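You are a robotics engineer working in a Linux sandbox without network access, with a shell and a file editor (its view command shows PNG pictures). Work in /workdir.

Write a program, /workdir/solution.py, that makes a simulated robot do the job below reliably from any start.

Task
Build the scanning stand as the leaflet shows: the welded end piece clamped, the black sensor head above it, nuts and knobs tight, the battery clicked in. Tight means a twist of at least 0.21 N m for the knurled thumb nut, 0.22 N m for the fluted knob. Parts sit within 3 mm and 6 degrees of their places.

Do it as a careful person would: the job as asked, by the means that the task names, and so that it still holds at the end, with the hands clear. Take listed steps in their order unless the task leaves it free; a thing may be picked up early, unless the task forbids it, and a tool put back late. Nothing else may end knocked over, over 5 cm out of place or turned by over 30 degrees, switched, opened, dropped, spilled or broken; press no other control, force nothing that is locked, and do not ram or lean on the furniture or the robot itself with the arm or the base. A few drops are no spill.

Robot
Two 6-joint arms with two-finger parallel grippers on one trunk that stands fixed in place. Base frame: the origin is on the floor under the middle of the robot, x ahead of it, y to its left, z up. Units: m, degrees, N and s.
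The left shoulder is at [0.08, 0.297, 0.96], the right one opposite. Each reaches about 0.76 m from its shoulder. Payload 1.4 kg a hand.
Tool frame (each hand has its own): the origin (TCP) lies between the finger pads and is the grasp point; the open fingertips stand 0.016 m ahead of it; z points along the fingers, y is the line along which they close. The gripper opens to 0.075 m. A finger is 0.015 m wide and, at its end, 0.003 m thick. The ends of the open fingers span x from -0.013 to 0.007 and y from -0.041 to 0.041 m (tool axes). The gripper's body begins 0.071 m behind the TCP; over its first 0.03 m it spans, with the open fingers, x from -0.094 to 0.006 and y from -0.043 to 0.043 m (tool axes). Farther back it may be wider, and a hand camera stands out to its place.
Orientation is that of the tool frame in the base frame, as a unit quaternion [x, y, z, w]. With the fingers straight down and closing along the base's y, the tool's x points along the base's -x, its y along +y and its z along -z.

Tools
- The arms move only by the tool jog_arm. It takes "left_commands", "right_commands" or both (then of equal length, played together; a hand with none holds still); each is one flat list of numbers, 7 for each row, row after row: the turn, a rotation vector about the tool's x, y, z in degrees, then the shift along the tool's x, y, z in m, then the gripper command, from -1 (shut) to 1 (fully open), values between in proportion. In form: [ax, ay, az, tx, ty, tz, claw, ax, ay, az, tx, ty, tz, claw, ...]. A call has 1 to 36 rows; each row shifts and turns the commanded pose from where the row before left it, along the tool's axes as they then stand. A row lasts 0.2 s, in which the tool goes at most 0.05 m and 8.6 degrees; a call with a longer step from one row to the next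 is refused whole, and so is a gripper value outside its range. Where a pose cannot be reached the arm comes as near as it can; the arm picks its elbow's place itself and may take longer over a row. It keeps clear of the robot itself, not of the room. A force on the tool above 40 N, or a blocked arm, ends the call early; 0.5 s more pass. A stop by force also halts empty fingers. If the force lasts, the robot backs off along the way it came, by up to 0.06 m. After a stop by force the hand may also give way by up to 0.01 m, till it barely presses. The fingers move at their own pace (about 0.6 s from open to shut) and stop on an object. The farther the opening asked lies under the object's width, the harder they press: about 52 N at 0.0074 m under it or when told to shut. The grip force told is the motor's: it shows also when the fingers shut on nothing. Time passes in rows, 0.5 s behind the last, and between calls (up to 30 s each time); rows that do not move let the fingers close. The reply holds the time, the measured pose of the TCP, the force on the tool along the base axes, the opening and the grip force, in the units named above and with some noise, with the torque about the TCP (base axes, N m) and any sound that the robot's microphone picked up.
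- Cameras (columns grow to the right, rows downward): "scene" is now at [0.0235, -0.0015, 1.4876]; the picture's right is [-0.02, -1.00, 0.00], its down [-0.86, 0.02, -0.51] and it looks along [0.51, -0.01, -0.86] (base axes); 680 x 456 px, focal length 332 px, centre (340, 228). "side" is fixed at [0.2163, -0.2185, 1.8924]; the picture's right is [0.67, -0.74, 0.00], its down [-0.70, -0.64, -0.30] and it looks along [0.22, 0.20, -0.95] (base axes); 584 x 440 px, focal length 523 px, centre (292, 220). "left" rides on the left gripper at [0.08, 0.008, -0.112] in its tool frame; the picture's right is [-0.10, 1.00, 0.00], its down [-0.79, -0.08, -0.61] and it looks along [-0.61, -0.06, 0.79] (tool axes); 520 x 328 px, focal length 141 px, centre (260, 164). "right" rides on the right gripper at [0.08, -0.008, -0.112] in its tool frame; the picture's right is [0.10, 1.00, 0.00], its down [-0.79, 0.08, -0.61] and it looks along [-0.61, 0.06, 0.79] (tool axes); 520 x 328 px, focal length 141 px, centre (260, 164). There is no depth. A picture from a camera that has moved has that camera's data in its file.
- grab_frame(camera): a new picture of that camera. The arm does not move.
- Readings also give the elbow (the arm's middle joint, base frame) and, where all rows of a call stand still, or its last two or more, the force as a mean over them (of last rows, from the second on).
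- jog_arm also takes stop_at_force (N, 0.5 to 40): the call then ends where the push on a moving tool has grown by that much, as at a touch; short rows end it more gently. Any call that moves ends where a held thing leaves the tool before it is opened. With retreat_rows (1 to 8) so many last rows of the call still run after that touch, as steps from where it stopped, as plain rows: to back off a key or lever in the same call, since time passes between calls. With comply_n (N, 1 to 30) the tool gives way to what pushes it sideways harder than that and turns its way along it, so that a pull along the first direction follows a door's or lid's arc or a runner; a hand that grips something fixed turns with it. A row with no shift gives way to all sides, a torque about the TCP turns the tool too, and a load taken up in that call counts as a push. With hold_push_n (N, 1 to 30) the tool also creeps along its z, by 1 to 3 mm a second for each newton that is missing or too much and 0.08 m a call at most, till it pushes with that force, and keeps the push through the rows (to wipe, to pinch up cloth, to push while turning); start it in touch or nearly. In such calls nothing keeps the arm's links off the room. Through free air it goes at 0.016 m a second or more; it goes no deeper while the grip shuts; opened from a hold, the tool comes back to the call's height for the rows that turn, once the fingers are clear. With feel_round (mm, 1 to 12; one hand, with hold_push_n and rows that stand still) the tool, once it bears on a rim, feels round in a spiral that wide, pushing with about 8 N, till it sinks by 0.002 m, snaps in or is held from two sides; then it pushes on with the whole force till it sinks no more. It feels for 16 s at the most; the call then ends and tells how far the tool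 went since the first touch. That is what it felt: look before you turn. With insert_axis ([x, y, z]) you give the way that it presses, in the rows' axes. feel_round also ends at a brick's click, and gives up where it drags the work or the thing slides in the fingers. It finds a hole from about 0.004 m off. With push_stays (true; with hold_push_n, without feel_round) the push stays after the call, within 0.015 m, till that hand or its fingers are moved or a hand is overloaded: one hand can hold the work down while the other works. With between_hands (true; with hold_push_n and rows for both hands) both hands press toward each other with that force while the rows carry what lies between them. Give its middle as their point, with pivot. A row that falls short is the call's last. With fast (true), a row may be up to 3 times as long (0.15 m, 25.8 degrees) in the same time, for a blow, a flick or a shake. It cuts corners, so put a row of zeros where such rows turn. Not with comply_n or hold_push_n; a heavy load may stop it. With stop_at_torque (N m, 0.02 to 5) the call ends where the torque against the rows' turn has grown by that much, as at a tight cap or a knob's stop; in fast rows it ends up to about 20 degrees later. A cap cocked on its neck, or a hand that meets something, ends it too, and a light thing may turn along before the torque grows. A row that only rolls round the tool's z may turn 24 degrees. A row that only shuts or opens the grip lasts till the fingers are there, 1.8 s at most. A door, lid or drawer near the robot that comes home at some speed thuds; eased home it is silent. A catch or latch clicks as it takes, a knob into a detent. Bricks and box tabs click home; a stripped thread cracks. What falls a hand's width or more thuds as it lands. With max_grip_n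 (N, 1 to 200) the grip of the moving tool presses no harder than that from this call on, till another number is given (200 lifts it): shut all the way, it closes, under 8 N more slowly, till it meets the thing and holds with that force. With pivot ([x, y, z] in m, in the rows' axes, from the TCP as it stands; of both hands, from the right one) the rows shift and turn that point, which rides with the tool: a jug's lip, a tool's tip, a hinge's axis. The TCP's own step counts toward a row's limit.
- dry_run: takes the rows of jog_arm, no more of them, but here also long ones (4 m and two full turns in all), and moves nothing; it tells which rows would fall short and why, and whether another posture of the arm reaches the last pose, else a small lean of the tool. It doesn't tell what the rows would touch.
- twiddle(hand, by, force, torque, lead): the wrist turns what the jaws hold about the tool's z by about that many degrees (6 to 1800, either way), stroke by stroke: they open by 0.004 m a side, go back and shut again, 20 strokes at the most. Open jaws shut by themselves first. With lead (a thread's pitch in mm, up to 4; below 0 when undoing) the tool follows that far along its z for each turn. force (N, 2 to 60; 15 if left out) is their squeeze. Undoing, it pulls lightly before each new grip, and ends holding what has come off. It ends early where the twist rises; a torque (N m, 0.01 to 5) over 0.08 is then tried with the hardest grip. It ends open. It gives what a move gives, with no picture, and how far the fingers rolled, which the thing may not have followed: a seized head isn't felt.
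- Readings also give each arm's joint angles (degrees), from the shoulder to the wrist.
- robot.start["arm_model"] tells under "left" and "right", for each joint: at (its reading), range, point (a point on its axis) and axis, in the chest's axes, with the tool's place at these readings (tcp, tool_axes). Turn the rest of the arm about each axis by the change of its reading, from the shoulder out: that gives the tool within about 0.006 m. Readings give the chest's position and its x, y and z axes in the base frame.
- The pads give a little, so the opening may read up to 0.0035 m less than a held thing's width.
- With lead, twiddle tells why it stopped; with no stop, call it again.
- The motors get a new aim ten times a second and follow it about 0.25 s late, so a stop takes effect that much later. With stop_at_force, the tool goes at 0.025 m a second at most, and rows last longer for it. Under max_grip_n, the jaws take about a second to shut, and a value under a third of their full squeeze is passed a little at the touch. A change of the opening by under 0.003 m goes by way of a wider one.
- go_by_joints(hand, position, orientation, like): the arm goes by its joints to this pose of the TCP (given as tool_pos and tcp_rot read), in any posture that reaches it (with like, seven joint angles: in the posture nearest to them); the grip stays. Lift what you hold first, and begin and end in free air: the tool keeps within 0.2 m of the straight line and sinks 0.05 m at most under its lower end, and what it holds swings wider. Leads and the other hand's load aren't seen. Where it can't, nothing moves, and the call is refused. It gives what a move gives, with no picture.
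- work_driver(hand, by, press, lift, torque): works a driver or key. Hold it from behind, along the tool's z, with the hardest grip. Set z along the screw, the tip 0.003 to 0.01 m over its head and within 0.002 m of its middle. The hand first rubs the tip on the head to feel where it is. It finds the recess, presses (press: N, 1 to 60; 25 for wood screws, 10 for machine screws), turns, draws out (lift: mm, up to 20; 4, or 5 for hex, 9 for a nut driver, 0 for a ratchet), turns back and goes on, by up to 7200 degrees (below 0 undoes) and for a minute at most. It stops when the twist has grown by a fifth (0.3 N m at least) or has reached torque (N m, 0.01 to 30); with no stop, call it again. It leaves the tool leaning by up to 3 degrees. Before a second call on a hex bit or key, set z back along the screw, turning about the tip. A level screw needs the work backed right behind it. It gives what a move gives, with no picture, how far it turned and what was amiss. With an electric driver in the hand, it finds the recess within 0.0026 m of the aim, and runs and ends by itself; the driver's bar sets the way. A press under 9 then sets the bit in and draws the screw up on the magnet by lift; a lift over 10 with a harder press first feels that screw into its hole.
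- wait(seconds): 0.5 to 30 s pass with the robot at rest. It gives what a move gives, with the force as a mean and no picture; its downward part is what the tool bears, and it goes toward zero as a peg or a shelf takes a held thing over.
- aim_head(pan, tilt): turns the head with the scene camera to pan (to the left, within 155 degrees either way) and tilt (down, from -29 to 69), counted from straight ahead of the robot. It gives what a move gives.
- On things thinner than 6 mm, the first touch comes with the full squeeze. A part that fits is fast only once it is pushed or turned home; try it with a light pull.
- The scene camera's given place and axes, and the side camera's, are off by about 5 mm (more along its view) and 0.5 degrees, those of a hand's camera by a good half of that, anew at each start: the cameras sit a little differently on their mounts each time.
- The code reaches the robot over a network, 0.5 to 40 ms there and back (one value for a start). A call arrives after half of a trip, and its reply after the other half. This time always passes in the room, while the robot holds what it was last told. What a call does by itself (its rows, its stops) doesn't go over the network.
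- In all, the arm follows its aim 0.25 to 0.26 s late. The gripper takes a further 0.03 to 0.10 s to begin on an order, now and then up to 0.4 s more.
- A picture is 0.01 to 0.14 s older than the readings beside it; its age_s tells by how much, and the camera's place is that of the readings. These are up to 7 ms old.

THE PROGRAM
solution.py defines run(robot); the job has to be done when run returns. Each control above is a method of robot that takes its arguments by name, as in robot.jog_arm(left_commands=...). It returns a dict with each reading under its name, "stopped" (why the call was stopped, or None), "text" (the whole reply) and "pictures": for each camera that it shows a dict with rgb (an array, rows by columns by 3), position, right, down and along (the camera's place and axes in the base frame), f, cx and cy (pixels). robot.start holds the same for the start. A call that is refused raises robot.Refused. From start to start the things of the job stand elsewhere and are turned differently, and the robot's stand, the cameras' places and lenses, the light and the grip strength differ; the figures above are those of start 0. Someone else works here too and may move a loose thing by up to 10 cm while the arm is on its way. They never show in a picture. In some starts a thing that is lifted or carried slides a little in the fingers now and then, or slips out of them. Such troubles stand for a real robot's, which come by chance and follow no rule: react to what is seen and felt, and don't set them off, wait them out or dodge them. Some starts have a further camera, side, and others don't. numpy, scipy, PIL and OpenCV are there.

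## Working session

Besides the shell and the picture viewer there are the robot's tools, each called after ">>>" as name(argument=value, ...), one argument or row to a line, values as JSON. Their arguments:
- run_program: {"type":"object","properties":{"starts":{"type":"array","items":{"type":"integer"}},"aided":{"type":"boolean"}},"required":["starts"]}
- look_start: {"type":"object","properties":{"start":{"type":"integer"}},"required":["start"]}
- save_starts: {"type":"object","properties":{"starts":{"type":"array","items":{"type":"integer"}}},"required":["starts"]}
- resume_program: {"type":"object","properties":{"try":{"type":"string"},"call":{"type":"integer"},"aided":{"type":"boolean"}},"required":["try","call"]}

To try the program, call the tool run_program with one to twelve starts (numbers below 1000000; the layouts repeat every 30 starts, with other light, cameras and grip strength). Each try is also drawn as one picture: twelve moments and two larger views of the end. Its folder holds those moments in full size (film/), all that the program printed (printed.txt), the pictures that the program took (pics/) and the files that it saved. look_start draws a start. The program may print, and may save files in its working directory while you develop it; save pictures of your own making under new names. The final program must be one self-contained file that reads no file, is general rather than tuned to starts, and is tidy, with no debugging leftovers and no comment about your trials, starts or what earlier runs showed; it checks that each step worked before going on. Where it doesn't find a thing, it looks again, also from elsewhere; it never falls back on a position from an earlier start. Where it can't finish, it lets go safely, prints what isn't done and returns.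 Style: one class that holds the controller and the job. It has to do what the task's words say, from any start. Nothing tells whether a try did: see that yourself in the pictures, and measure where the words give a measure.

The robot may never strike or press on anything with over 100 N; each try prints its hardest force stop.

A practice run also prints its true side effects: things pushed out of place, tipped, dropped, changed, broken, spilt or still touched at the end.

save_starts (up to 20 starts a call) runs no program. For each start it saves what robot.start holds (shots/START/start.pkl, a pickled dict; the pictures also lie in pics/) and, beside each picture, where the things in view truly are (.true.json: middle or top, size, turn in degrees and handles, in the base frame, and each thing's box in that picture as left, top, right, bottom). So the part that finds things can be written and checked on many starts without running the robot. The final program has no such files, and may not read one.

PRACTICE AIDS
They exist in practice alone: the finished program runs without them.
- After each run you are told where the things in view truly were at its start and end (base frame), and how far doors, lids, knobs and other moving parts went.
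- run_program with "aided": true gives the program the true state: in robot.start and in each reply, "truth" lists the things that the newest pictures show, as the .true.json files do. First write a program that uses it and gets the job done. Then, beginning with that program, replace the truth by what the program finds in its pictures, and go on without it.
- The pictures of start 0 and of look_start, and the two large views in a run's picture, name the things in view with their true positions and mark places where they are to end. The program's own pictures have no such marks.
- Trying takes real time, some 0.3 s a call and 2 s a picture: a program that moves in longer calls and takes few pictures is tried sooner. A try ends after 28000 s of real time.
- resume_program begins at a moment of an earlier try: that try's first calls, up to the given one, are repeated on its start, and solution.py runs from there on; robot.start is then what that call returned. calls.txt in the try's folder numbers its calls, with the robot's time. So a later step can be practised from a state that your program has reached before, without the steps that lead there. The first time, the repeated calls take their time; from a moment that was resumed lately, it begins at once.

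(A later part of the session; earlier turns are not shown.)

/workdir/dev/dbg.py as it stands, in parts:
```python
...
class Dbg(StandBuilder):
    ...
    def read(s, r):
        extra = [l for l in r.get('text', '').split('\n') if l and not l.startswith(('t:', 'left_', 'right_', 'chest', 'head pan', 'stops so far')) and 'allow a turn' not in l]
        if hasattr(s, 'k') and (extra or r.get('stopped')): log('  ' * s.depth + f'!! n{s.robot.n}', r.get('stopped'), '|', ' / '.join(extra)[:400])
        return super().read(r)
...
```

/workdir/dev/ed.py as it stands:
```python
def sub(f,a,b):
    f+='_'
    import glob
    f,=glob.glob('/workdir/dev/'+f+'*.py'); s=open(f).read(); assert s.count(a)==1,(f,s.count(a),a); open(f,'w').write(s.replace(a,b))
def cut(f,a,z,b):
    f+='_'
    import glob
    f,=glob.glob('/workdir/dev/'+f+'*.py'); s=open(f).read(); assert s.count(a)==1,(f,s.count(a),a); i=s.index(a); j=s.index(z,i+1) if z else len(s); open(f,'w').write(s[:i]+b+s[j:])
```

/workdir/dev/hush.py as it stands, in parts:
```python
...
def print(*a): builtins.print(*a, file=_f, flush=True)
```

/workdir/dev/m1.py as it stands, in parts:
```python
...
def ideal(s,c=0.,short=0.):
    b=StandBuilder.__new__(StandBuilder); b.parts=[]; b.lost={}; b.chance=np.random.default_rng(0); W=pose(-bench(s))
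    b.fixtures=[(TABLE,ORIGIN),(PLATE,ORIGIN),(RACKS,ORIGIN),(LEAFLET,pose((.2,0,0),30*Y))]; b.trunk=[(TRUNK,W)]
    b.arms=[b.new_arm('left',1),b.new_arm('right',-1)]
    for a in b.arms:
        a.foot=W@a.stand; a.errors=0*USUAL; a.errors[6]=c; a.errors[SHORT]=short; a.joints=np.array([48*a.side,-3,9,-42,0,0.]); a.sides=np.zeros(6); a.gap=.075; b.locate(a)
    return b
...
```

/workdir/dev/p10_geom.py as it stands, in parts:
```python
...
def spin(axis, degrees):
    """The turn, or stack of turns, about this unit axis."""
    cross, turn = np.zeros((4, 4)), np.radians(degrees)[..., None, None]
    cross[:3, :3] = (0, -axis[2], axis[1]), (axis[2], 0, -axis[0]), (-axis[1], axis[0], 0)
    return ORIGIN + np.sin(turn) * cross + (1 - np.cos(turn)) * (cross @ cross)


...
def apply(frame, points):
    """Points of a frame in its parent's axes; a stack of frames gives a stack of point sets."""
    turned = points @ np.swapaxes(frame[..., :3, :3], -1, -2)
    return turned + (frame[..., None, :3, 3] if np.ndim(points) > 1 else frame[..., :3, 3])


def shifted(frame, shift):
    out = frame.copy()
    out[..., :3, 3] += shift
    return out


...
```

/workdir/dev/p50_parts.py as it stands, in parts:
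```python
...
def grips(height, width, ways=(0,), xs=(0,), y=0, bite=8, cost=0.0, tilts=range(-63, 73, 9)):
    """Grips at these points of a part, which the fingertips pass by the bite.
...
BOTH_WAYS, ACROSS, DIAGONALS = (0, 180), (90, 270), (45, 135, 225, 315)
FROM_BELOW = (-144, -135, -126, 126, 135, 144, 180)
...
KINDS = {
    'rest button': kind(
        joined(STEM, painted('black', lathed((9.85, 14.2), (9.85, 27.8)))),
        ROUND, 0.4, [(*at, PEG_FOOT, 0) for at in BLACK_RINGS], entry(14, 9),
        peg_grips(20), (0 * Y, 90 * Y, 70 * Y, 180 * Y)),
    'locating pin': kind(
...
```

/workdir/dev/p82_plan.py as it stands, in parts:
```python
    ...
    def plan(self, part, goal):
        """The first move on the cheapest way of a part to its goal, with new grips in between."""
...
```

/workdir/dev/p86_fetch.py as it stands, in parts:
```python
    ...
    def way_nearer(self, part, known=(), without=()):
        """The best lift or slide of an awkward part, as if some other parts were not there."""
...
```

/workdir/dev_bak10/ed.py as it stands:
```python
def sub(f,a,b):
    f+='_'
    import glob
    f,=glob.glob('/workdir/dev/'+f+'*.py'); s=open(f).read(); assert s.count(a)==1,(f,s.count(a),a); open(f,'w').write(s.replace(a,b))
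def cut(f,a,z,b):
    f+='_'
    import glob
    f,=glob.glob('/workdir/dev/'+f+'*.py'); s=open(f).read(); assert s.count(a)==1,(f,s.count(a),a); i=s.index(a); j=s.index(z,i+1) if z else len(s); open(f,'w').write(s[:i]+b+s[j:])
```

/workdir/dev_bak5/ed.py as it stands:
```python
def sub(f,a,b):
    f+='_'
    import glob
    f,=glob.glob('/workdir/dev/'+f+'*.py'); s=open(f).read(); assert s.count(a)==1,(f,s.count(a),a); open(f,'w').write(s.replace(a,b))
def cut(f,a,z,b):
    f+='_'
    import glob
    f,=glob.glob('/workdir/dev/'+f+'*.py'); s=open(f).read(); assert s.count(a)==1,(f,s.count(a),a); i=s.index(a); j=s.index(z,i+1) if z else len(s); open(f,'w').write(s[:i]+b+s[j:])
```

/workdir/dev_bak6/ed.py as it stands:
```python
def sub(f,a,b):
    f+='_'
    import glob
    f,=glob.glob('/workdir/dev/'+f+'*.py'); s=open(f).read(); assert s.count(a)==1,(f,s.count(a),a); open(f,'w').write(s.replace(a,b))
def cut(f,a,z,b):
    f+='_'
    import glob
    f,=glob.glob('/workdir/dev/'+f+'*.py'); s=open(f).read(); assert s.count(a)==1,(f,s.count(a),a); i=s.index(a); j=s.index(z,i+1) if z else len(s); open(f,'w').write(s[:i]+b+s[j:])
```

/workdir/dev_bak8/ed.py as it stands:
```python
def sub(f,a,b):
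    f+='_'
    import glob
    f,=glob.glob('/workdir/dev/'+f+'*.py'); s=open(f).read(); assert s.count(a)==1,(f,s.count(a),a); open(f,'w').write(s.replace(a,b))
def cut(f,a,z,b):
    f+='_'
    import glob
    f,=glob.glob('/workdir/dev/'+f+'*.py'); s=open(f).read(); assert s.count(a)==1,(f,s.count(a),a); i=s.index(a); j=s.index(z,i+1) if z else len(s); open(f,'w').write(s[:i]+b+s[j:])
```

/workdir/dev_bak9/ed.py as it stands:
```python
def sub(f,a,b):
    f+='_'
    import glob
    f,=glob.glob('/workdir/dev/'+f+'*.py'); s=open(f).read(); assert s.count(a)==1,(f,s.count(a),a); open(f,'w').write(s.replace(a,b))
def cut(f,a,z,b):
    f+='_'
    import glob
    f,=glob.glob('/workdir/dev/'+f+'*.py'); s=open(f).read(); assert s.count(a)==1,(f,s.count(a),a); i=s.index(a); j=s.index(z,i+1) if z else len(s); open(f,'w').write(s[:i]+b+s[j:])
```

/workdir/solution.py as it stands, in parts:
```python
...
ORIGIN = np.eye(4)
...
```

```bash
cd /workdir/dev; cat p82_plan.py; sed -n 1,203p p50_parts.py
```

```text
    # -------------------------------------------------------- planning

    def pose_costs(self, arm, tools, width, lift, bodies, fussy=0):
        """How awkward it is to grip at each of these tool poses and to come and go from above."""
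        costs = np.full(len(tools), np.inf)
        postures = posture(arm, np.array([shifted(tools, up * Z)
                                          for up in (0, 6 * MM, lift / 2, lift)]))
        within = leeway(arm, postures).min(0) > 0
        if within.any():
            postures = postures[:, within]
            free = arm_room(arm, postures, width + 10 * MM, bodies, enough=0.016)
            cost = (3 * ramp(free[1:].min(0), 0.016, 0) ** 3
                    + 2 * ramp(leeway(arm, postures).min(0), 15, 0) ** 2
                    + (2 + 6 * fussy ** 3) * ramp(postures[..., 2].min(0) - STRAIGHT, 45, 5) ** 2)
            costs[within] = np.where(free.min(0) > 0.8 * MM, cost, np.inf)
        return costs

    def grip_costs(self, arm, part, frame, grips, fussy=1):
        """For each grip on the part at this pose, the least cost and the tool's pose for it."""
        bodies, lift = self.bodies(arm, part, alone=True), part.kind.depth + 0.01
        tools = frame @ part.kind.twins @ np.array([grip.tool for grip in grips])[:, None]
        costs = np.zeros(tools.shape[:2]) + [[grip.cost] for grip in grips]
        for width in {grip.width for grip in grips}:
            alike = [grip.width == width for grip in grips]
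            costs[alike] += self.pose_costs(arm, tools[alike].reshape(-1, 4, 4), width, lift,
                                            bodies, fussy).reshape(sum(alike), -1)
        sight = angle(apply(tools, EYE) - frame[:3, 3], Z)
        costs += fussy * ((sight - 35) / 45) ** 2 + (angle(tools[..., :3, 2], -Z) / 70) ** 2
        return costs.min(1), tools[np.arange(len(grips)), costs.argmin(1)]

    def stations(self, part, rests, count=9):
        """Free poses, on the table or the plate, in which the part can rest for a new grip."""
        shape, bodies = part.kind.shape, self.bodies(None, part, alone=True)
        spots = corners_of(np.arange(-0.185, 0.2, 0.015), np.arange(-0.54, 0.55, 0.015), (0,))
        spots += self.chance.uniform(-0.007, 0.007, 3)
        spots[:, 2] = ground_height(spots)
        free, stations = np.zeros(len(spots)), []
        for level in (0, DECK * MM):
            on = np.isclose(spots[:, 2], level)
            free[on] = room(spots[on, None] + np.outer((0.004, 0.025, 0.05), Z), 0,
                            higher_than(level, bodies), 0.12)
        merit = (np.minimum(free, shape.radius + 0.025) - 0.05 * apart(spots, -0.08 * X)
                 + self.chance.uniform(0, 0.002, len(spots)))
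        rims = spots[:, None] + rim(20, 0, count=8) * MM
        merit[(np.ptp(ground_height(rims), axis=1) > 0) | ~on_table(spots, -0.04)] = -1
        for _ in range(count):
            spot = spots[np.argmax(merit)]
            merit[apart(spots, spot) < 0.075] = -1
            frames = shifted(np.array([frame for frame, _ in rest_poses(part.kind, rests, 22.5)]),
                             spot)
            points = apply(frames, shape.points)
            feet = points[..., 2] < spot[2] + MM
            tall = points[..., 2].max(1) > 0.1
            borne = (np.isclose(ground_height(points), spot[2]) & on_table(points, -0.012)
                     & (apart(points[..., None, :], UNEVEN).min(-1) > 0.008))
            spare = room(apply(frames, shape.marks), 0, higher_than(spot[2], bodies))
            costs = 1 - 30 * spare + 2 * (frames[:, 2, 2] < 0.9) + 5 * tall
            new = np.abs(points - apply(part.pose, shape.points)).max((1, 2)) > 0.015
            firm = (borne | ~feet).all(1) & (spare > 0.008) & new & (~tall | on_table(spot, -0.12))
            stations += [Record(pose=frame, depth=0, seat=None, cost=cost)
                         for frame, cost in zip(frames[firm], costs[firm])]
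        return stations

    def holders(self, part):
        """Empty holes of the plate, or the rack, in which the part can wait for a new grip."""
        frames, depth = [], part.kind.depth
        if part.name in PEGS:
            frames = pose(np.c_[SPARE_HOLES, [PEG_FOOT] * 4] * MM)
        elif part.name == 'square post':
            frames = part.kind.seats
        elif part.name == 'sensor bridge':
            frames, depth = [BRIDGE_RACK], 0
        return [Record(pose=frame, depth=depth, seat=None, cost=0) for frame in frames
                if all(apart(other.pose[:3, 3], frame[:3, 3]) > 0.02 for other in self.parts)]

    def move(self, arm, part, grip, target):
        """The move of a part to a target with this grip, with the part's pose at both ends."""
        start, end = (self.grip_costs(arm, part, frame, [grip], fussy)[1][0]
                      @ inverse(grip.tool) for frame, fussy in ((part.pose, 0.5), (target.pose, 1)))
        return Record(arm=arm, grip=grip, start=start, end=end, depth=target.depth,
                      seat=target.seat)

    def plan(self, part, goal):
        """The first move on the cheapest way of a part to its goal, with new grips in between."""
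        kind, targets = part.kind, [Record(pose=part.pose, cost=0)]
        costs = [np.where([slippery(part, grip) for grip in kind.grips], np.inf,
                          [self.grip_costs(arm, part, part.pose, kind.grips, 0.5)[0]
                           for arm in self.arms])]
        stages = ((lambda: [goal], 2.2 * MOVE_COST),
                  (lambda: self.holders(part) or self.stations(part, kind.rests[:1]),
                   6 * MOVE_COST),
                  (lambda: self.stations(part, kind.rests[:2]), np.inf),
                  (lambda: self.stations(part, kind.rests), np.inf))
        for more, enough in stages if np.min(costs) < np.inf else ():
            targets += more()
            costs += [[self.grip_costs(arm, part, one.pose, kind.grips)[0] for arm in self.arms]
                      for one in targets[len(costs):]]
            table = np.array(costs)
            moves = np.array([(table + row).min((1, 2)) + MOVE_COST + one.cost
                              for row, one in zip(table, targets)])
            total, then = dijkstra(moves, indices=1, return_predecessors=True)
            if total[0] < enough:
                arm, grip = np.unravel_index((table[0] + table[then[0]]).argmin(), table.shape[1:])
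                return self.move(self.arms[arm], part, kind.grips[grip], targets[then[0]])
        return None

# ------------------------------------------------------------------- kit
# The bench's axes have their origin on the table top under the middle of the base plate.

DECK = 22
BLACK_RINGS = [(27, -50), (27, 50), (-27, 0)]
YELLOW_RINGS = [(-27, -50), (-27, 50)]
WHITE_RINGS = [(62, -100), (-62, 100)]
SPARE_HOLES = [(62, 0), (-62, 0), (62, 100), (-62, -100)]
SCREWS = [(x, y) for x in (-76, 76) for y in (-156, 156)]
UNEVEN = np.array([(*at, 0) for at in BLACK_RINGS + YELLOW_RINGS + WHITE_RINGS + SPARE_HOLES
                   + SCREWS]) * MM

PLATE = joined(
    box(180, 340, 0.5, DECK, step=3),
    *[circle(11.45, DECK, *at) for at in BLACK_RINGS + YELLOW_RINGS + WHITE_RINGS],
    *[circle(5.1, DECK, *at) for at in YELLOW_RINGS + WHITE_RINGS + SPARE_HOLES],
    *[painted('black', box(31.2, 31.2, DECK, 52, y=148 * s), window(18.5, 18.5, 52, y=148 * s),
              *[box(3.8, 13.3, DECK, 29.5, x, 103 * s) for x in (13.8, -13.8)]) for s in SIDES],
    *[lathed((3.8, DECK), (3.8, 64), y=84 * s) for s in SIDES])
TABLE = joined(box(712, 1280, -40, 0, x=124, step=99))
LEAFLET = joined(box(2, 420, 0, 297, x=1, step=3))
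LEAFLET_FOOT = joined(moved(box(195, 435, 0, 2, x=97, step=99), spin(Y, -30)))
RACKS = joined(
    box(88.5, 184, 0, 20, -121, 310, step=3),
    box(95, 12, 0, 16.5, 7.5, 371.5), box(95, 12, 0, 16.5, 7.5, 392),
    box(38, 102, 0, 4, 113, 318), *[box(28.5, 28.5, 4, 27, 113, 318 + 32 * s) for s in SIDES],
    box(12, 180, 0, 4, -156), *[box(70, 12, 0, 14, -156, 90 * s) for s in SIDES])
POST_RACK = pose([(113 * MM, (318 + 32 * s) * MM, 4 * MM) for s in SIDES])
BRIDGE_RACK = pose((-156 * MM, 0, 14 * MM), 90 * Z)

# What has the colour of a part on the plate and the racks without being one.
DARK_MARKS = joined(
    *[lathed((11.5, DECK - 1), (11.5, DECK), x=x, y=y) for x, y in BLACK_RINGS],
    *[lathed((5.5, DECK - 1), (5.5, DECK), x=x, y=y)
      for x, y in YELLOW_RINGS + WHITE_RINGS + SPARE_HOLES + SCREWS
      + [(x, y) for x in (-145, -97) for y in (239, 287, 335, 383)]],
    *[piece for s in SIDES for piece in (box(31.5, 31.5, DECK, 52, y=148 * s),
                                         box(32, 13.5, DECK, 29.5, y=103 * s))],
    box(95, 9, 0, 16.5, 7.5, 382))
YELLOW_MARKS, WHITE_MARKS = (
    joined(*[lathed((11.5, DECK - 1), (11.5, DECK), x=x, y=y) for x, y in rings])
    for rings in (YELLOW_RINGS, WHITE_RINGS))
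MARKS = {'black': [DARK_MARKS], 'olive': [DARK_MARKS], 'brass': [YELLOW_MARKS],
         'orange': [YELLOW_MARKS], 'white': [WHITE_MARKS]}
GREYS = ('white', 'steel', 'olive')


def grips(height, width, ways=(0,), xs=(0,), y=0, bite=8, cost=0.0, tilts=range(-63, 73, 9)):
    """Grips at these points of a part, which the fingertips pass by the bite.

    The hand leans by each of the tilts toward each of the ways.
    """
    return [Record(width=width * MM, cost=cost, point=np.array([x, y, height]) * MM, firm=True,
                   tool=pose(np.array([x, y, height]) * MM, way * Z) @ spin(Y, 180 - tilt)
                   @ pose((MM, 0, (bite - 16) * MM)))
            for x in xs for way in ways for tilt in tilts]


def peg_grips(width):
    """Grips on a peg that stands, lies, or stands on its head."""
    return (grips(25, width, bite=6.5)
            + grips(23, width, bite=2, cost=0.3, tilts=(-54, -45, -36, 36, 45, 54))
            + grips(21, width, bite=4.5, cost=0.3, tilts=(-105, -90, -75, 75, 90, 105, 180))
            + grips(6, 10, bite=2, cost=0.5, tilts=(-135, -126, -120, 120, 126, 135))
            + grips(4, 10, bite=2, cost=1, tilts=(-90, -75, 75, 90)))


def skin_of(shape, step=1.2 * MM):
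    """Points all over the surface of a shape."""
    low, high = shape.points.min(0), shape.points.max(0)
    points = corners_of(*[np.arange(a + 1e-4, b, step) for a, b in zip(low, high)])
    outside = np.min([(points @ one.planes[:, :3].T + one.planes[:, 3]).max(1)
                      for one in shape.solids], 0)
    return np.r_[points[(outside < 0) & (outside > -step)], shape.edges[:, :3]]


def pinch(skin, tool):
    """The grip, if any, that the fingers get on this surface; a skewed one only does to drag."""
    points = apply(inverse(tool), skin)
    least = np.interp(-points[:, 2], -FINGER[:, 0] * MM, FINGER[:, 1] * MM)
    inside = np.min([points[:, 0] - least, 6.5 * MM - points[:, 0], 0.016 - points[:, 2]], 0)
    inner, outer = points[inside > 2.5 * MM], points[inside > -MM]
    if len(inner) < 10:
        return None
    ends = np.array([inner[s * inner[:, 1] > (s * inner[:, 1]).max() - MM].mean(0) for s in SIDES])
    width, middle, span = np.ptp(outer[:, 1]), ends.mean(0), np.ptp(inner[:, 1])
    if not 0.01 < width < min(0.062, span + 1.5 * MM) or angle(ends[0] - ends[1], Y) > 25:
        return None
    near = points[np.linalg.norm((points - middle)[:, ::2], axis=1) < 0.012]
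    rocked = unit(Y + np.array([lean * axis for lean in (0.14, 0.4) for axis in (X, -X, Z, -Z)]))
    skewed = np.ptp(near @ rocked.T, axis=0).min() < np.ptp(near[:, 1]) - 0.8 * MM
    return Record(width=width, point=apply(tool, middle), tool=tool @ pose(middle[1] * Y),
                  cost=1.3 + 2 * skewed + (width - span) / MM + abs(middle[2] - 0.005) / 0.01,
                  firm=not skewed)


def entry(depth, lean=0, tip=(0, 0, 0), ways=range(0, 360, 30), thread=0):
    """How a part enters its seat: its tip meets the mouth at this depth above its end place.

    It is stroked over the mouth along one of the ways, leaning so that its low edge catches:
    forward for a peg, backward for a hole.
    """
    return Record(depth=depth * MM, lean=lean, tip=np.array(tip) * MM, thread=thread * MM,
                  ways=spin(Z, np.array(ways))[:, :3, 0])


def kind(shape, folds, weight, seats, entry, grips, rests=(0 * Y,)):
    """A sort of part.

    It looks alike so many times in a turn, and comes to rest tipped by the given rotation vectors.
    """
    tipped = pose(turn=rests)
    grips = [grip for grip in grips
             for balls in [hand_balls(0, round(grip.width / MM) + 8)]
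             if room(apply(grip.tool, balls[:, :3]), balls[:, 3], [(shape, ORIGIN)]) > 0]
    coloured = [one for one in shape.solids if one.colour]
    patch = np.average([one.middle for one in coloured], 0, [one.half.prod() for one in coloured])
    return Record(shape=shape, twins=spin(Z, np.arange(folds) * 360 / folds), round=folds == ROUND,
                  colour=coloured[0].colour, patch=patch, grips=grips,
                  rests=shifted(tipped, -apply(tipped, shape.points).min(1) * Z), weight=weight,
                  seats=[pose(np.array(seat[:3]) * MM, seat[3] * Z) for seat in seats],
                  **vars(entry))


ROUND = 24
PEG_FOOT = DECK - 14
STEM = lathed((4.8, 0), (4.8, 14))
BOTH_WAYS, ACROSS, DIAGONALS = (0, 180), (90, 270), (45, 135, 225, 315)
FROM_BELOW = (-144, -135, -126, 126, 135, 144, 180)
PEGS = ('rest button', 'locating pin', 'reference target')
CARRIERS = ('sensor bridge', 'black sensor head')

# The parts in the leaflet's order.
KINDS = {
    'rest button': kind(
        joined(STEM, painted('black', lathed((9.85, 14.2), (9.85, 27.8)))),
        ROUND, 0.4, [(*at, PEG_FOOT, 0) for at in BLACK_RINGS], entry(14, 9),
        peg_grips(20), (0 * Y, 90 * Y, 70 * Y, 180 * Y)),
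    'locating pin': kind(
        painted('brass', STEM, lathed((7.9, 14.2), (7.9, 27.6)),
                lathed((3.9, 27.6), (3.9, 34), (1.8, 41))),
        ROUND, 0.4, [(*at, PEG_FOOT, 0) for at in YELLOW_RINGS], entry(14, 9),
        peg_grips(16), (0 * Y, 90 * Y)),
    'welded end piece': kind(
        painted('olive', box(130, 80, 0, 2.8), *[circle(4.4, 2.8, 50 * s, -27) for s in SIDES],
                box(56, 45, 2.8, 42.6, y=9.5), window(50, 39, 42.6, y=9.5)),
        1, 4.2, [(0, 0, 36, -90)], entry(13, tip=(0, -27, 0)),
        grips(28, 45, BOTH_WAYS, y=9.5, bite=12) + grips(28, 56, ACROSS, y=9.5, bite=12, cost=0.5)),
    'strap clamp': kind(
        painted('red', box(10, 22, 0, 16.8, x=-22), circle(4.5, 27, -3),
                solid(np.r_[corners_of((-27, 16), (-11, 11), (16.8, 27)),
                            corners_of((27,), (-8.9, 8.9), (16.8, 22.5))])),
        1, 1, [(0, -81, DECK, 90), (0, 81, DECK, -90)], entry(25, -8, (-3, 0, 17)),
        grips(22, 22, BOTH_WAYS, (-8,)) + grips(25, 22, BOTH_WAYS, (-8,), bite=6, cost=0.3),
        (21 * Y, 0 * Y, 90 * X, -90 * X, 180 * X)),
    'knurled thumb nut': kind(
        painted('brass', lathed((10.5, 0), (10.5, 5.3)), lathed((13.7, 5.3), (13.7, 16)),
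                circle(4.15, 16), circle(4.15, 0, normal=-Z)),
        ROUND, 0.6, [(0, -84, 49, 0), (0, 84, 49, 0)], entry(7.5, -8, thread=7.5),
        grips(11, 27) + grips(11, 27, bite=5, cost=0.3)
        + grips(9, 27, bite=2, cost=1, tilts=FROM_BELOW), (0 * Y, 90 * Y, 180 * Y)),
    'reference target': kind(
        joined(STEM, lathed((4.2, 26), (4.2, 34)),
               painted('white', lathed((7.8, 14.3), (7.8, 26)), ball(12, 44))),
        ROUND, 0.4, [(*at, PEG_FOOT, 0) for at in WHITE_RINGS], entry(14, 9),
        grips(44, 24, tilts=range(-135, 136, 9)), (0 * Y, 81 * Y, 48 * Y)),
    'square post': kind(
        joined(painted('steel', box(18, 18, 0, 152)), lathed((3.8, 152), (3.8, 173))),
        4, 1.5, [(0, -148, DECK, 0), (0, 148, DECK, 0)], entry(30, 5, ways=DIAGONALS),
        grips(135, 18, bite=16) + grips(100, 18, bite=16), (0 * Y, 90 * Y)),
    'sensor bridge': kind(
        painted('blue', box(324, 56, 0, 8, step=3), circle(18, 8),
                *[joined(box(4.2, 40, 8, 16, 44 * s), circle(4.3, 8, 148 * s)) for s in SIDES]),
        2, 3.7, [(0, 0, 174, 90)], entry(21, -8, ways=ACROSS),
        grips(4, 56, bite=12) + grips(6, 56, bite=5, cost=1)
        + grips(4, 56, xs=(-25, 25), bite=12, cost=3)
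        + grips(15, 4, (90,), (-44, 44), bite=1.5, cost=3.5)),
    'fluted knob': kind(
        painted('black', lathed((8.4, 0), (8.4, 7.7)), circle(4.2, 0, normal=-Z),
                lathed((16.5, 7.7), (16.5, 18), (11.5, 20.2), (3, 22))),
        ROUND, 0.3, [(0, -148, 182, 0), (0, 148, 182, 0)], entry(6, -8, thread=7),
        grips(13, 33, bite=9) + grips(13, 33, bite=5, cost=0.3)
        + grips(12, 33, bite=3, cost=1, tilts=FROM_BELOW), (0 * Y, 90 * Y, 38 * Y, 180 * Y)),
    'black sensor head': kind(
        joined(lathed((15, 0), (15, 22)), box(80, 49.5, 22, 31),
               painted('black', box(78, 49, 31, 73), box(51.2, 38.7, 73, 80.5),
                       window(45.2, 33, 80.5))),
        2, 3, [(0, 0, 160, 90)], entry(22),
        grips(55, 50, bite=14) + grips(65, 50, bite=9, cost=0.5)
        + grips(62, 50, xs=(-20, 20), bite=14, cost=2) + grips(82, 51, (90,), bite=4, cost=4)
        + grips(48, 50, xs=(-15, 15), cost=1, tilts=(-135, -117, -90, 90, 117, 135))
        + grips(77, 51, (90,), bite=3, cost=4, tilts=(-75, -60, -45, 45, 60, 75)),
        (0 * Y, 90 * Y, 90 * X, 180 * X)),
    'battery': kind(
        joined(painted('orange', box(43.6, 31.3, 0.5, 27.5)),
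               *[box(32, 0.2, 12, 24, y=15.7 * s) for s in SIDES]),
        2, 0.6, [(0, 0, 234.5, 90)], entry(6, 5, ways=DIAGONALS),
        grips(21, 32, bite=10) + grips(21, 44, (90,), bite=10) + grips(22, 32, cost=0.3)
        + grips(22, 44, (90,), cost=0.3)
        + grips(11, 44, (90,), cost=1, tilts=FROM_BELOW),
        (0 * Y, 90 * X, 90 * Y, 180 * X)),
}
```

```bash
cd /workdir/runs/047_start133; ls | head -50 | tr '\n' ' '; grep -n -i "mishap\|slip" out.txt | head -8; grep -n "clamp" out.txt | head -30 | cut -c1-200
```

```text
calls.txt film film.png log.pkl out.txt pics printed.txt solution.py state100.pkl state139.pkl state177.pkl state363.pkl state397.pkl state436.pkl state478.pkl state545.pkl state569.pkl state648.pkl state658.pkl state668.pkl state678.pkl state688.pkl state698.pkl state708.pkl state718.pkl state728.pkl state738.pkl state748.pkl state758.pkl 547:  RAISED fit_part LookupError('the strap clamp slipped out of the fingers') 
456:fit_part n478 t742 strap clamp 0
457:  inspect n478 t742 strap clamp
461:    measured strap clamp [  47.8  234.1   -5.7   30.9    6.6 -160.6] 2.5 true-mine [-0.0 -0.3 -0.8] yaw 16.0
462:    inspect -> strap clamp
463:  plan n486 t757 strap clamp target[  0.0 -81.0  22.0   0.0   0.0  90.0] seat 0
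465:  pick n486 t757 strap clamp left grip[  -5.8   -0.0   29.7 -179.4    0.0   14.1] -> [ -65.3 -125.1   16.0  -16.5   16.5   88.9] seat None c0.0 q[-46.3  58.8 -26.1 -54.9 -21.1 -38.9]
481:  inspect n504 t784 strap clamp
485:    measured strap clamp [ -65.0 -122.7   15.3  -16.6   16.5   87.7] 2.7 true-mine [-0.0 -0.2  0.1] yaw -91.0
486:    inspect -> strap clamp
487:  plan n512 t799 strap clamp target[  0.0 -81.0  22.0   0.0   0.0  90.0] seat 0
489:  pick n512 t799 strap clamp right grip[-10.2   0.0  29.7   0.0 171.0   0.0] -> [  0.0 -81.0  22.0  -0.0  -0.0  90.0] seat 0 c0.0 q[ 27.6  54.8 -21.9 -36.3   8.3  62.0]
524:  confirm n543 t833 right strap clamp
526:    sitting strap clamp True [-0.3 -0.4 -1.2 -0.2  0.2 -0.4] true-mine [-0.0 -1.0  0.5] yaw -90.0
528:fit_part n545 t834 strap clamp 1
529:  inspect n545 t834 strap clamp
533:    measured strap clamp [  7.4 366.4   0.9   1.5   0.8  39.5] 2.7 true-mine [-0.7 -1.1 -0.4] yaw -140.0
534:    inspect -> strap clamp
535:  plan n553 t851 strap clamp target[  0.0  81.0  22.0   0.0   0.0 -90.0] seat 1
537:  pick n553 t851 strap clamp left grip[ -9.0   0.0  35.0   0.0 180.0   0.0] -> [  0.0  81.0  22.0   0.0   0.0 -90.0] seat 1 c0.0 q[-30.8  58.6 -29.2 -28.4  -0.7 -58.9]
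547:  RAISED fit_part LookupError('the strap clamp slipped out of the fingers') 
550:fit_part n569 t870 strap clamp 1
551:  survey n569 t870 strap clamp
553:    inspect n572 t874 strap clamp R
557:      measured strap clamp [ 78.0 330.6  29.7 100.1 136.7  11.3] 2.1 true-mine [ 0.0 -0.6 -0.5] yaw -73.0
558:      inspect -> strap clamp
559:  inspect n578 t885 strap clamp
563:    measured strap clamp [ 78.2 331.3  30.6 101.0 135.6   9.9] 2.3 true-mine [-0.1 -1.1 -1.4] yaw -73.0
564:    inspect -> strap clamp
565:  plan n584 t906 strap clamp target[  0.0  81.0  22.0   0.0   0.0 -90.0] seat 1
566:  fetch n584 t906 strap clamp
```

```bash
cd /workdir/dev; cat m1.py; cat an74.py; cat show.py
```

```text
import glob,pickle,time,u,sys
exec(''.join(open(f).read() for f in sorted(glob.glob('/workdir/dev/p[0-9]*.py'))))
np.set_printoptions(precision=2,suppress=True,linewidth=200,floatmode='fixed',sign=' ')
_s=open('/workdir/dev/m0.py').read(); exec(_s[_s.index('def overlay'):_s.index('def locate')]+_s[_s.index('def sharp'):])
def six(T): return np.r_[T[:3,3]*1e3,turn_between(ORIGIN,T)]
def bench(s):
    P=[t for t in u.truth(s%30) if t['name']=='square post']; return np.array([round(P[0]['centre'][0]-.595,2)+.482,round(min(p['centre'][1] for p in P)-.286,2),.74])
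def readlog(run):
    out=[]
    with open(f'/workdir/runs/{run}/log.pkl','rb') as f:
        while True:
            try: d=pickle.load(f)
            except Exception: break
            out.append(Record(**d))
    return out
def full(r):
    v=Record(**vars(r)); v.rgb=cv2.imdecode(r.png,1).astype(np.float32); v.floor=np.float32(.15*v.rgb.mean()+1); v.fields={}
    v.arms=[fixarm(a) for a in r.arms]
    if r.cam in('left','right'): v.arm=v.arms[r.cam=='right']; v.hand=arm_bodies(v.arm)[-1]
    return v
_full=full
def full(r):
    v=_full(r); v.colours=None; v.same=True
    v.robot=[b for a in v.arms for b in (arm_bodies(a) if a.name!=r.cam else arm_bodies(a)[-1:])]
    return v
def mock(l):
    s=StandBuilder.__new__(StandBuilder); s.parts=[]; s.lost={}; s.fixtures=[(TABLE,ORIGIN),(PLATE,ORIGIN),(RACKS,ORIGIN),(LEAFLET,l.leaflet),(LEAFLET_FOOT,l.leaflet)]; s.chance=np.random.default_rng(0)
    s.arms=[fixarm(a) for a in l.arms]; s.trunk=[(TRUNK,s.arms[0].foot@inverse(s.arms[0].stand))]; return s
def mid(p): return apply(p.pose,p.kind.shape.middle)
def truths(L,s):
    T=[]
    for l in L:
        for t in l.truth:
            n=[k for k in KINDS if k.split()[-1] in t['name']]
            if n and all(np.linalg.norm(np.array(t['centre'])-o['centre'])>.008 for o in T): T.append({**t,'name':n[0],'c':np.array(t['centre'])-bench(s)})
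    return T
def fixarm(a):
    a=Record(**{**a,'part':None})
    if a.errors.ndim==2: a.errors=np.r_[a.errors[:6].ravel(),0]; a.posture=posture(a,a.tool)
    return a
def ideal(s,c=0.,short=0.):
    b=StandBuilder.__new__(StandBuilder); b.parts=[]; b.lost={}; b.chance=np.random.default_rng(0); W=pose(-bench(s))
    b.fixtures=[(TABLE,ORIGIN),(PLATE,ORIGIN),(RACKS,ORIGIN),(LEAFLET,pose((.2,0,0),30*Y))]; b.trunk=[(TRUNK,W)]
    b.arms=[b.new_arm('left',1),b.new_arm('right',-1)]
    for a in b.arms:
        a.foot=W@a.stand; a.errors=0*USUAL; a.errors[6]=c; a.errors[SHORT]=short; a.joints=np.array([48*a.side,-3,9,-42,0,0.]); a.sides=np.zeros(6); a.gap=.075; b.locate(a)
    return b
def restored(path):
    s=StandBuilder.__new__(StandBuilder); vars(s).update(pickle.load(open(path,'rb')))
    for p in s.parts: p.kind=KINDS[p.name]
    return s
exec(open('m1.py').read())
np.set_printoptions(precision=1)
for f in sys.argv[1:]:
    s=restored('/workdir/runs/'+f); s.lost={}; a=s.arms[0]; print(f,a.errors[OFFSET],a.errors[SHORT]*1e3)
    p=max(s.loose('knurled thumb nut'),key=lambda p:mid(p)[0]); P=p.pose.copy(); w=unit((mid(p)-a.foot[:3,3])*(1,1,0))
    print([(q.name[-4:],np.int32(mid(q)*1e3).tolist()) for q in s.loose() if mid(q)[1]>.15])
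    s.parts=[p]; fx=s.fixtures
    for name,F in(('all',fx),('table',fx[:1])):
      s.fixtures=F
      for d in (0,3,6,10,15,20,30):
        p.pose=shifted(P,-d*MM*w); G=s.presses(a,p); c=s.grip_costs(a,p,p.pose,G,0)[0]; k=np.argmin(c)
        print(name,d,round(c[k],1),G[k].cost,posture(a,p.pose@G[k].tool) if c[k]<99 else '')
# show.py RUN NAME k,k,k [half px] [x,y,z]: crops round the listed part or a point
exec(open('m1.py').read())
L=readlog(sys.argv[1]); name=[k for k in KINDS if sys.argv[2] in k][0]; h=int((sys.argv+[50])[4]); ims=[]
for k in map(int,sys.argv[3].split(',')):
    v=full(L[k]); sh=KINDS[name].shape; F=[F for n,F,_ in L[k].parts if n==name]
    if len(sys.argv)>5: at=np.array(sys.argv[5].split(','),float)*MM
    else: at=min((apply(f,sh.middle) for f in F),key=lambda m:angle(m-v.pose[:3,3],v.pose[:3,2]-.3*v.pose[:3,1]))
    c=project(v,at)[0].clip(0,700); z=140/h
    im=cv2.resize(cv2.getRectSubPix(v.rgb,(2*h,2*h),tuple(map(float,c))),None,fx=z,fy=z,interpolation=cv2.INTER_CUBIC).clip(0,255).astype(np.uint8)
    for f in F:
        for p in project(v,apply(f,outline(v,sh,f,[],60)[0].reshape(-1,3)))[0]: cv2.circle(im,tuple(np.int32(((p-c).clip(-999,999))*z+140).tolist()),1,(0,255,0),-1)
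    cv2.putText(im,str(k),(3,14),0,.5,(255,0,0)); ims.append(im)
u.save('a',u.tile(ims,min(len(ims),5)))
```

```bash
cd /workdir/dev; export PYTHONPATH=.:$PYTHONPATH; sed -n 535,580p ../runs/047_start133/out.txt | cut -c1-170; rm -f ../v/*
```

```text
  plan n553 t851 strap clamp target[  0.0  81.0  22.0   0.0   0.0 -90.0] seat 1
    plan -> left grip[ -9.0   0.0  35.0   0.0 180.0   0.0] -> [  0.0  81.0  22.0   0.0   0.0 -90.0] seat 1 c0.0 q[-30.8  58.6 -29.2 -28.4  -0.7 -58.9]
  pick n553 t851 strap clamp left grip[ -9.0   0.0  35.0   0.0 180.0   0.0] -> [  0.0  81.0  22.0   0.0   0.0 -90.0] seat 1 c0.0 q[-30.8  58.6 -29.2 -28.4  -0.7 -58.9]
    look#118 l
    tracked [ 0.1  0.5 -0.9]
    look#119 l
    tracked [-0.3  0.4 -1.0]
    weight 1.6
  place n561 t861 gap 21.4 force [-0.3 -0.7 -3.2] hold err [-1.7  0.0  0.7  0.0 -0.2 -0.0]
  look#120 l
  hold found 0.79/137 amt [-0.3 -0.2  0.6  0.4 -0.5] > [  3.0 284.1  10.2   3.1   0.2 130.6] -3.2
  !! n564 stopped in row 9 (left hand): the held thing left the tool; the commanded pose is now the measured one | stopped in row 9 (left hand): the held thing left the t
  RAISED fit_part LookupError('the strap clamp slipped out of the fingers') 
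recover n564 t864 
CHECKPOINT 569 real 1027 cpu 149
fit_part n569 t870 strap clamp 1
  survey n569 t870 strap clamp
    scene#121
    inspect n572 t874 strap clamp R
      look#122 l
      look#123 l [-0.1 -0.1  0.4  0.1 -0.1  0.0]
      guesses -> 0.7588 [ 82.7 320.2  -9.7 -17.5  14.3 101.1] 1.069 [ 78.1 330.6  29.7 100.2 136.7  11.3]
      measured strap clamp [ 78.0 330.6  29.7 100.1 136.7  11.3] 2.1 true-mine [ 0.0 -0.6 -0.5] yaw -73.0
      inspect -> strap clamp
  inspect n578 t885 strap clamp
    look#124 l [-0.1  0.1  0.3 -0.0  0.0 -0.0]
    look#125 l
    guesses -> 0.7821 [ 83.9 323.3  -5.1 -20.0  14.7 103.9]
    measured strap clamp [ 78.2 331.3  30.6 101.0 135.6   9.9] 2.3 true-mine [-0.1 -1.1 -1.4] yaw -73.0
    inspect -> strap clamp
  plan n584 t906 strap clamp target[  0.0  81.0  22.0   0.0   0.0 -90.0] seat 1
  fetch n584 t906 strap clamp
    dragging -> left grip[-14.9  13.3  -0.8 -39.2   4.3 -15.1] -> [-17.6 324.5  30.6 101.0 135.6   9.9] seat 0 c5.0 q[ -12.4   37.4   43.5 -123.2   27.0  -53.1]
    dragging -> left grip[-29.9  17.6  -1.5  13.0  83.6 155.3] -> [-17.6 324.5  30.6 101.0 135.6   9.9] seat 0 c6.5 q[  -3.9   53.4   58.5 -175.9   25.9  101.6]
    drag n584 t906 strap clamp left grip[-29.9  17.6  -1.5  13.0  83.6 155.3] -> [-17.6 324.5  30.6 101.0 135.6   9.9] seat 0 c6.5 q[  -3.9   53.4   58.5 -175.9   25.9  1
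      look#126 l
      tracked [ 1.1  0.3 -0.7]
  inspect n590 t941 strap clamp
    look#127 l
    look#128 l
    guesses -> 1.725 [ -3.5 328.7  26.5 121.4 132.4   0.8]
    measured strap clamp [ -3.5 328.7  26.5 121.5 132.4   0.8] 2.7 true-mine [-0.6 -1.7  1.0] yaw -85.0
    inspect -> strap clamp
  plan n596 t950 strap clamp target[  0.0  81.0  22.0   0.0   0.0 -90.0] seat 1
  fetch n596 t950 strap clamp
    dragging -> left grip[-20.2  17.0  -0.6 -46.4 -17.9  18.0] -> [-26.1 320.7  26.5 121.5 132.4   0.8] seat 0 c12.2 q[   4.0   35.7   55.9 -136.5  -22.0  -98.7]
```

```bash
cd /workdir/dev; export PYTHONPATH=.:$PYTHONPATH; sed -n 580,612p ../runs/047_start133/out.txt | cut -c1-170; python3 show.py 047_start133 clamp 124,127,130,131,132 70
```

```text
    dragging -> left grip[-20.2  17.0  -0.6 -46.4 -17.9  18.0] -> [-26.1 320.7  26.5 121.5 132.4   0.8] seat 0 c12.2 q[   4.0   35.7   55.9 -136.5  -22.0  -98.7]
    dragging -> left grip[ -32.2   11.0   -0.7    5.7  -65.2 -136.8] -> [-26.1 320.7  26.5 121.5 132.4   0.8] seat 0 c12.2 q[  12.9   37.6   49.9 -132.7  -21.1   59.9]
    drag n596 t950 strap clamp left grip[ -32.2   11.0   -0.7    5.7  -65.2 -136.8] -> [-26.1 320.7  26.5 121.5 132.4   0.8] seat 0 c12.2 q[  12.9   37.6   49.9 -132.7  -
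      look#129 l
      tracked [ 2.0  1.0 -0.7]
  inspect n602 t980 strap clamp
    look#130 l [ 0.4  0.6  0.1  0.0  0.1 -0.1]
    look#131 l [-0.3  0.1  0.5 -0.0  0.1  0.1]
    guesses -> 1.702 [-16.7 326.1  27.3 125.3 125.5   1.4]
    measured strap clamp [-16.7 326.1  27.2 125.3 125.5   1.3] 2.7 true-mine [-0.9  0.2  0.3] yaw -89.0
    inspect -> strap clamp
  plan n608 t988 strap clamp target[  0.0  81.0  22.0   0.0   0.0 -90.0] seat 1
  fetch n608 t988 strap clamp
    dragging -> left grip[-19.8  16.9  -0.5 -44.9 -14.9  14.0] -> [-39.4 318.2  27.2 125.3 125.5   1.3] seat 0 c12.8 q[   3.6   34.5   59.4 -138.9  -22.0  -98.7]
    dragging -> left grip[ -33.4   10.3   -0.5    7.8  -60.7 -132.9] -> [-39.4 318.2  27.2 125.3 125.5   1.3] seat 0 c12.8 q[  15.3   36.8   48.7 -126.3  -29.8   49.8]
    drag n608 t988 strap clamp left grip[ -33.4   10.3   -0.5    7.8  -60.7 -132.9] -> [-39.4 318.2  27.2 125.3 125.5   1.3] seat 0 c12.8 q[  15.3   36.8   48.7 -126.3  -
      look#132 l [ 0.2  0.1 -0.1  0.0 -0.0 -0.1]
      tracked [ 2.9  1.7 -2.6]
  inspect n614 t1019 strap clamp
    look#133 l [-0.5  0.0  0.1  0.2  0.1  0.1]
    look#134 l
    guesses -> 1.664 [ -24.6  324.2   26.3 -129.6 -124.1   -1.4]
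    measured strap clamp [ -24.6  324.2   26.3 -129.7 -124.0   -1.4] 2.7 true-mine [-0.4 -1.5  1.2] yaw -92.0
    inspect -> strap clamp
  plan n620 t1028 strap clamp target[  0.0  81.0  22.0   0.0   0.0 -90.0] seat 1
  fetch n620 t1028 strap clamp
    dragging -> left grip[-18.3  16.5  -0.6 -47.8 -15.8  11.0] -> [ -37.9  315.2   26.3 -129.7 -124.0   -1.4] seat 0 c12.9 q[   3.1   35.0   59.4 -139.5  -21.7  -98.3]
    dragging -> left grip[ -32.2   10.5   -0.9    8.3  -65.3 -134.2] -> [ -37.9  315.2   26.3 -129.7 -124.0   -1.4] seat 0 c12.9 q[  14.9   37.2   48.7 -126.8  -29.7   50
    drag n620 t1028 strap clamp left grip[ -32.2   10.5   -0.9    8.3  -65.3 -134.2] -> [ -37.9  315.2   26.3 -129.7 -124.0   -1.4] seat 0 c12.9 q[  14.9   37.2   48.7 -1
      look#135 l [-0.1 -0.1  0.1 -0.0 -0.1 -0.2]
      tracked [ 2.1  1.4 -0.9]
  inspect n626 t1060 strap clamp
    look#136 l
```

View /workdir/v/a.png

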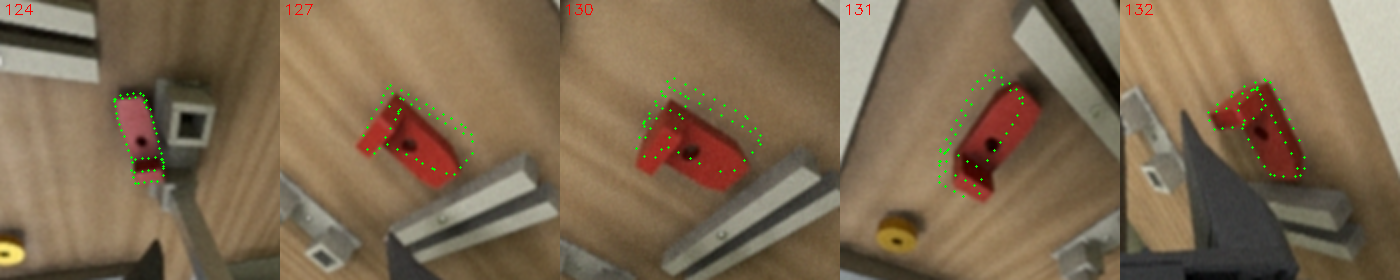

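```bash
cd /workdir/dev; grep -n "MOVE_COST =\|^TALL\|^PUSH\|^RUN_UP" p*.py; cat an68.py; cat > an77.py <<'E'
# an77.py NAME..: can every rest pose be brought to the seat? (offline, ideal moves)
exec(open('m1.py').read())
names=[k for k in KINDS if any(a in k for a in sys.argv[1:])]
for name in names:
  kind=KINDS[name]
  for r,rest in enumerate(kind.rests):
    if r==0: continue
    out=[]
    for trial in range(4):
        s=ideal([0,9,6,4][trial]); rng=np.random.default_rng(trial+10*r); s.carrier=ORIGIN
        for n in list(KINDS)[:list(KINDS).index(name)]:
            s.parts+=[Record(name=n,kind=KINDS[n],pose=q,seat=i,berthed=True) for i,q in enumerate(KINDS[n].seats)]
        F=spin(Z,rng.uniform(0,360))@rest; F=shifted(F,-apply(F,kind.shape.middle)*(1,1,0)+np.array([[0,.28,0],[-.05,-.3,0],[.03,-.26,0],[-.02,.25,0]][trial]))
        p=Record(name=name,kind=kind,pose=F,seat=None,berthed=False); s.parts.append(p)
        goal=Record(pose=shifted(kind.seats[0],kind.thread*Z),depth=kind.depth,seat=0,cost=0); txt=''
        for k in range(6):
            m=s.plan(p,goal); c='p'
            if not m:
                m=s.way_nearer(p); c='f' if m.grip and m.grip.firm else 'd'
                if not m.grip: txt+='X'; break
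            txt+=c+'%d '%round(m.grip.width*1e3); p.pose=m.end
            if getattr(m,'seat',None) is not None: txt+='OK'; break
        out.append(txt)
    print(name,r,out,flush=True)
E
export PYTHONPATH=.:$PYTHONPATH OMP_NUM_THREADS=1; (timeout 550 python3 an77.py clamp battery > /tmp/a1.txt 2>&1 &) ; timeout 550 python3 an77.py head knob nut > /tmp/a2.txt 2>&1; sleep 5; cat /tmp/a1.txt /tmp/a2.txt
```

```text
p70_motion.py:4:MOVE_COST = 2.5
p70_motion.py:5:PUSH = 2.5
p70_motion.py:6:RUN_UP = 0.003
p70_motion.py:9:TALL = 0.06
import an28,sys
from an28 import *
def wrap(n):
    f=getattr(StandBuilder,n)
    def g(s,part,*a,**k):
        r=f(s,part,*a,**k)
        print(n,part.name,(mid(part)*1e3).round(),'->',r and (getattr(r,'name',None) and (r.name,(mid(r)*1e3).round()) or (round(float(r.cost),1), r.grip and round(float(r.grip.cost),1), r.cost<99 and (r.end[:3,3]*1e3).round())),flush=True); return r
    setattr(StandBuilder,n,g)
wrap('way_nearer')
exec(open('an28.py').read().split("if __name__=='__main__':")[1].replace('\n  ','\n'))
strap clamp 1 ['p22 p22 OK', 'p22 OK', 'p22 OK', 'p22 p22 OK']
strap clamp 2 ['X', 'X', 'd0 X', 'X']
strap clamp 3 ['X', 'X', 'd0 X', 'X']
strap clamp 4 ['X', 'X', 'd0 X', 'X']
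battery 1 ['p44 p44 OK', 'p44 OK', 'p44 p44 OK', 'p44 p44 OK']
battery 2 ['p32 OK', 'p32 OK', 'p32 p32 OK', 'X']
battery 3 ['p44 p44 p44 p44 OK', 'p44 p44 OK', 'p44 p44 p44 OK', 'p44 p44 p44 OK']
knurled thumb nut 1 ['p27 p27 OK', 'p27 OK', 'p27 OK', 'p27 p27 OK']
knurled thumb nut 2 ['p27 p27 p27 OK', 'p27 p27 OK', 'p27 p27 OK', 'p27 p27 p27 OK']
fluted knob 1 ['p33 p33 OK', 'p33 OK', 'p33 OK', 'p33 p33 OK']
fluted knob 2 ['p33 OK', 'p33 OK', 'p33 OK', 'p33 OK']
fluted knob 3 ['p33 p33 p33 OK', 'p33 p33 OK', 'p33 p33 OK', 'p33 p33 p33 OK']
black sensor head 1 ['p50 p50 OK', 'p50 p50 OK', 'p50 p50 OK', 'p50 p50 OK']
black sensor head 2 ['f59 p50 OK', 'p51 p50 OK', 'd0 f59 p50 OK', 'p51 p50 OK']
black sensor head 3 ['p50 p50 p50 OK', 'p50 p50 OK', 'p50 p50 OK', 'p50 p50 p50 OK']
```

```bash
cd /workdir/dev; cat > /tmp/e.py <<'E'
from ed import *
sub('p50',"""grips(25, 22, BOTH_WAYS, (-8,), bite=6, cost=0.3),
""","""grips(25, 22, BOTH_WAYS, (-8,), bite=6, cost=0.3)
        + grips(19, 54, ACROSS, bite=4, cost=2.5, tilts=range(-180, 180, 15)),
""")
sub('p50',"""        + grips(22, 44, (90,), cost=0.3)
        + grips(11, 44, (90,), cost=1, tilts=FROM_BELOW),
""","""        + grips(22, 44, (90,), cost=0.3) + grips(14, 32, cost=1, tilts=(-90, 90))
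        + grips(11, 44, (90,), cost=1, tilts=(-90, 90, *FROM_BELOW)),
""")
E
PYTHONPATH=. python3 /tmp/e.py
export PYTHONPATH=.:$PYTHONPATH OMP_NUM_THREADS=1; (timeout 550 python3 an77.py clamp battery > /tmp/a1.txt 2>&1 &) ; timeout 550 python3 an77.py button pin target post > /tmp/a2.txt 2>&1; sleep 25; cat /tmp/a1.txt /tmp/a2.txt
```

```text
strap clamp 1 ['p22 p22 OK', 'p22 OK', 'p22 OK', 'p22 p22 OK']
strap clamp 2 ['X', 'p54 p54 p22 OK', 'd0 p54 p54 p22 OK', 'p54 X']
strap clamp 3 ['p54 X', 'p54 p22 OK', 'p54 X', 'p54 X']
rest button 1 ['p20 p20 OK', 'p20 p20 OK', 'p20 p20 OK', 'p20 p20 OK']
rest button 2 ['p20 OK', 'p20 OK', 'p20 OK', 'p20 OK']
rest button 3 ['p10 p20 OK', 'p10 p20 OK', 'p10 p20 OK', 'p10 p20 OK']
locating pin 1 ['p16 p16 OK', 'p16 p16 OK', 'p16 p16 OK', 'p16 p16 OK']
reference target 1 ['p24 p24 OK', 'p24 OK', 'p24 OK', 'p24 p24 OK']
reference target 2 ['p24 OK', 'p24 OK', 'p24 OK', 'p24 OK']
square post 1 ['d0 f18 p18 OK', 'X', 'd0 d0 X', 'd0 f18 p18 OK']
```

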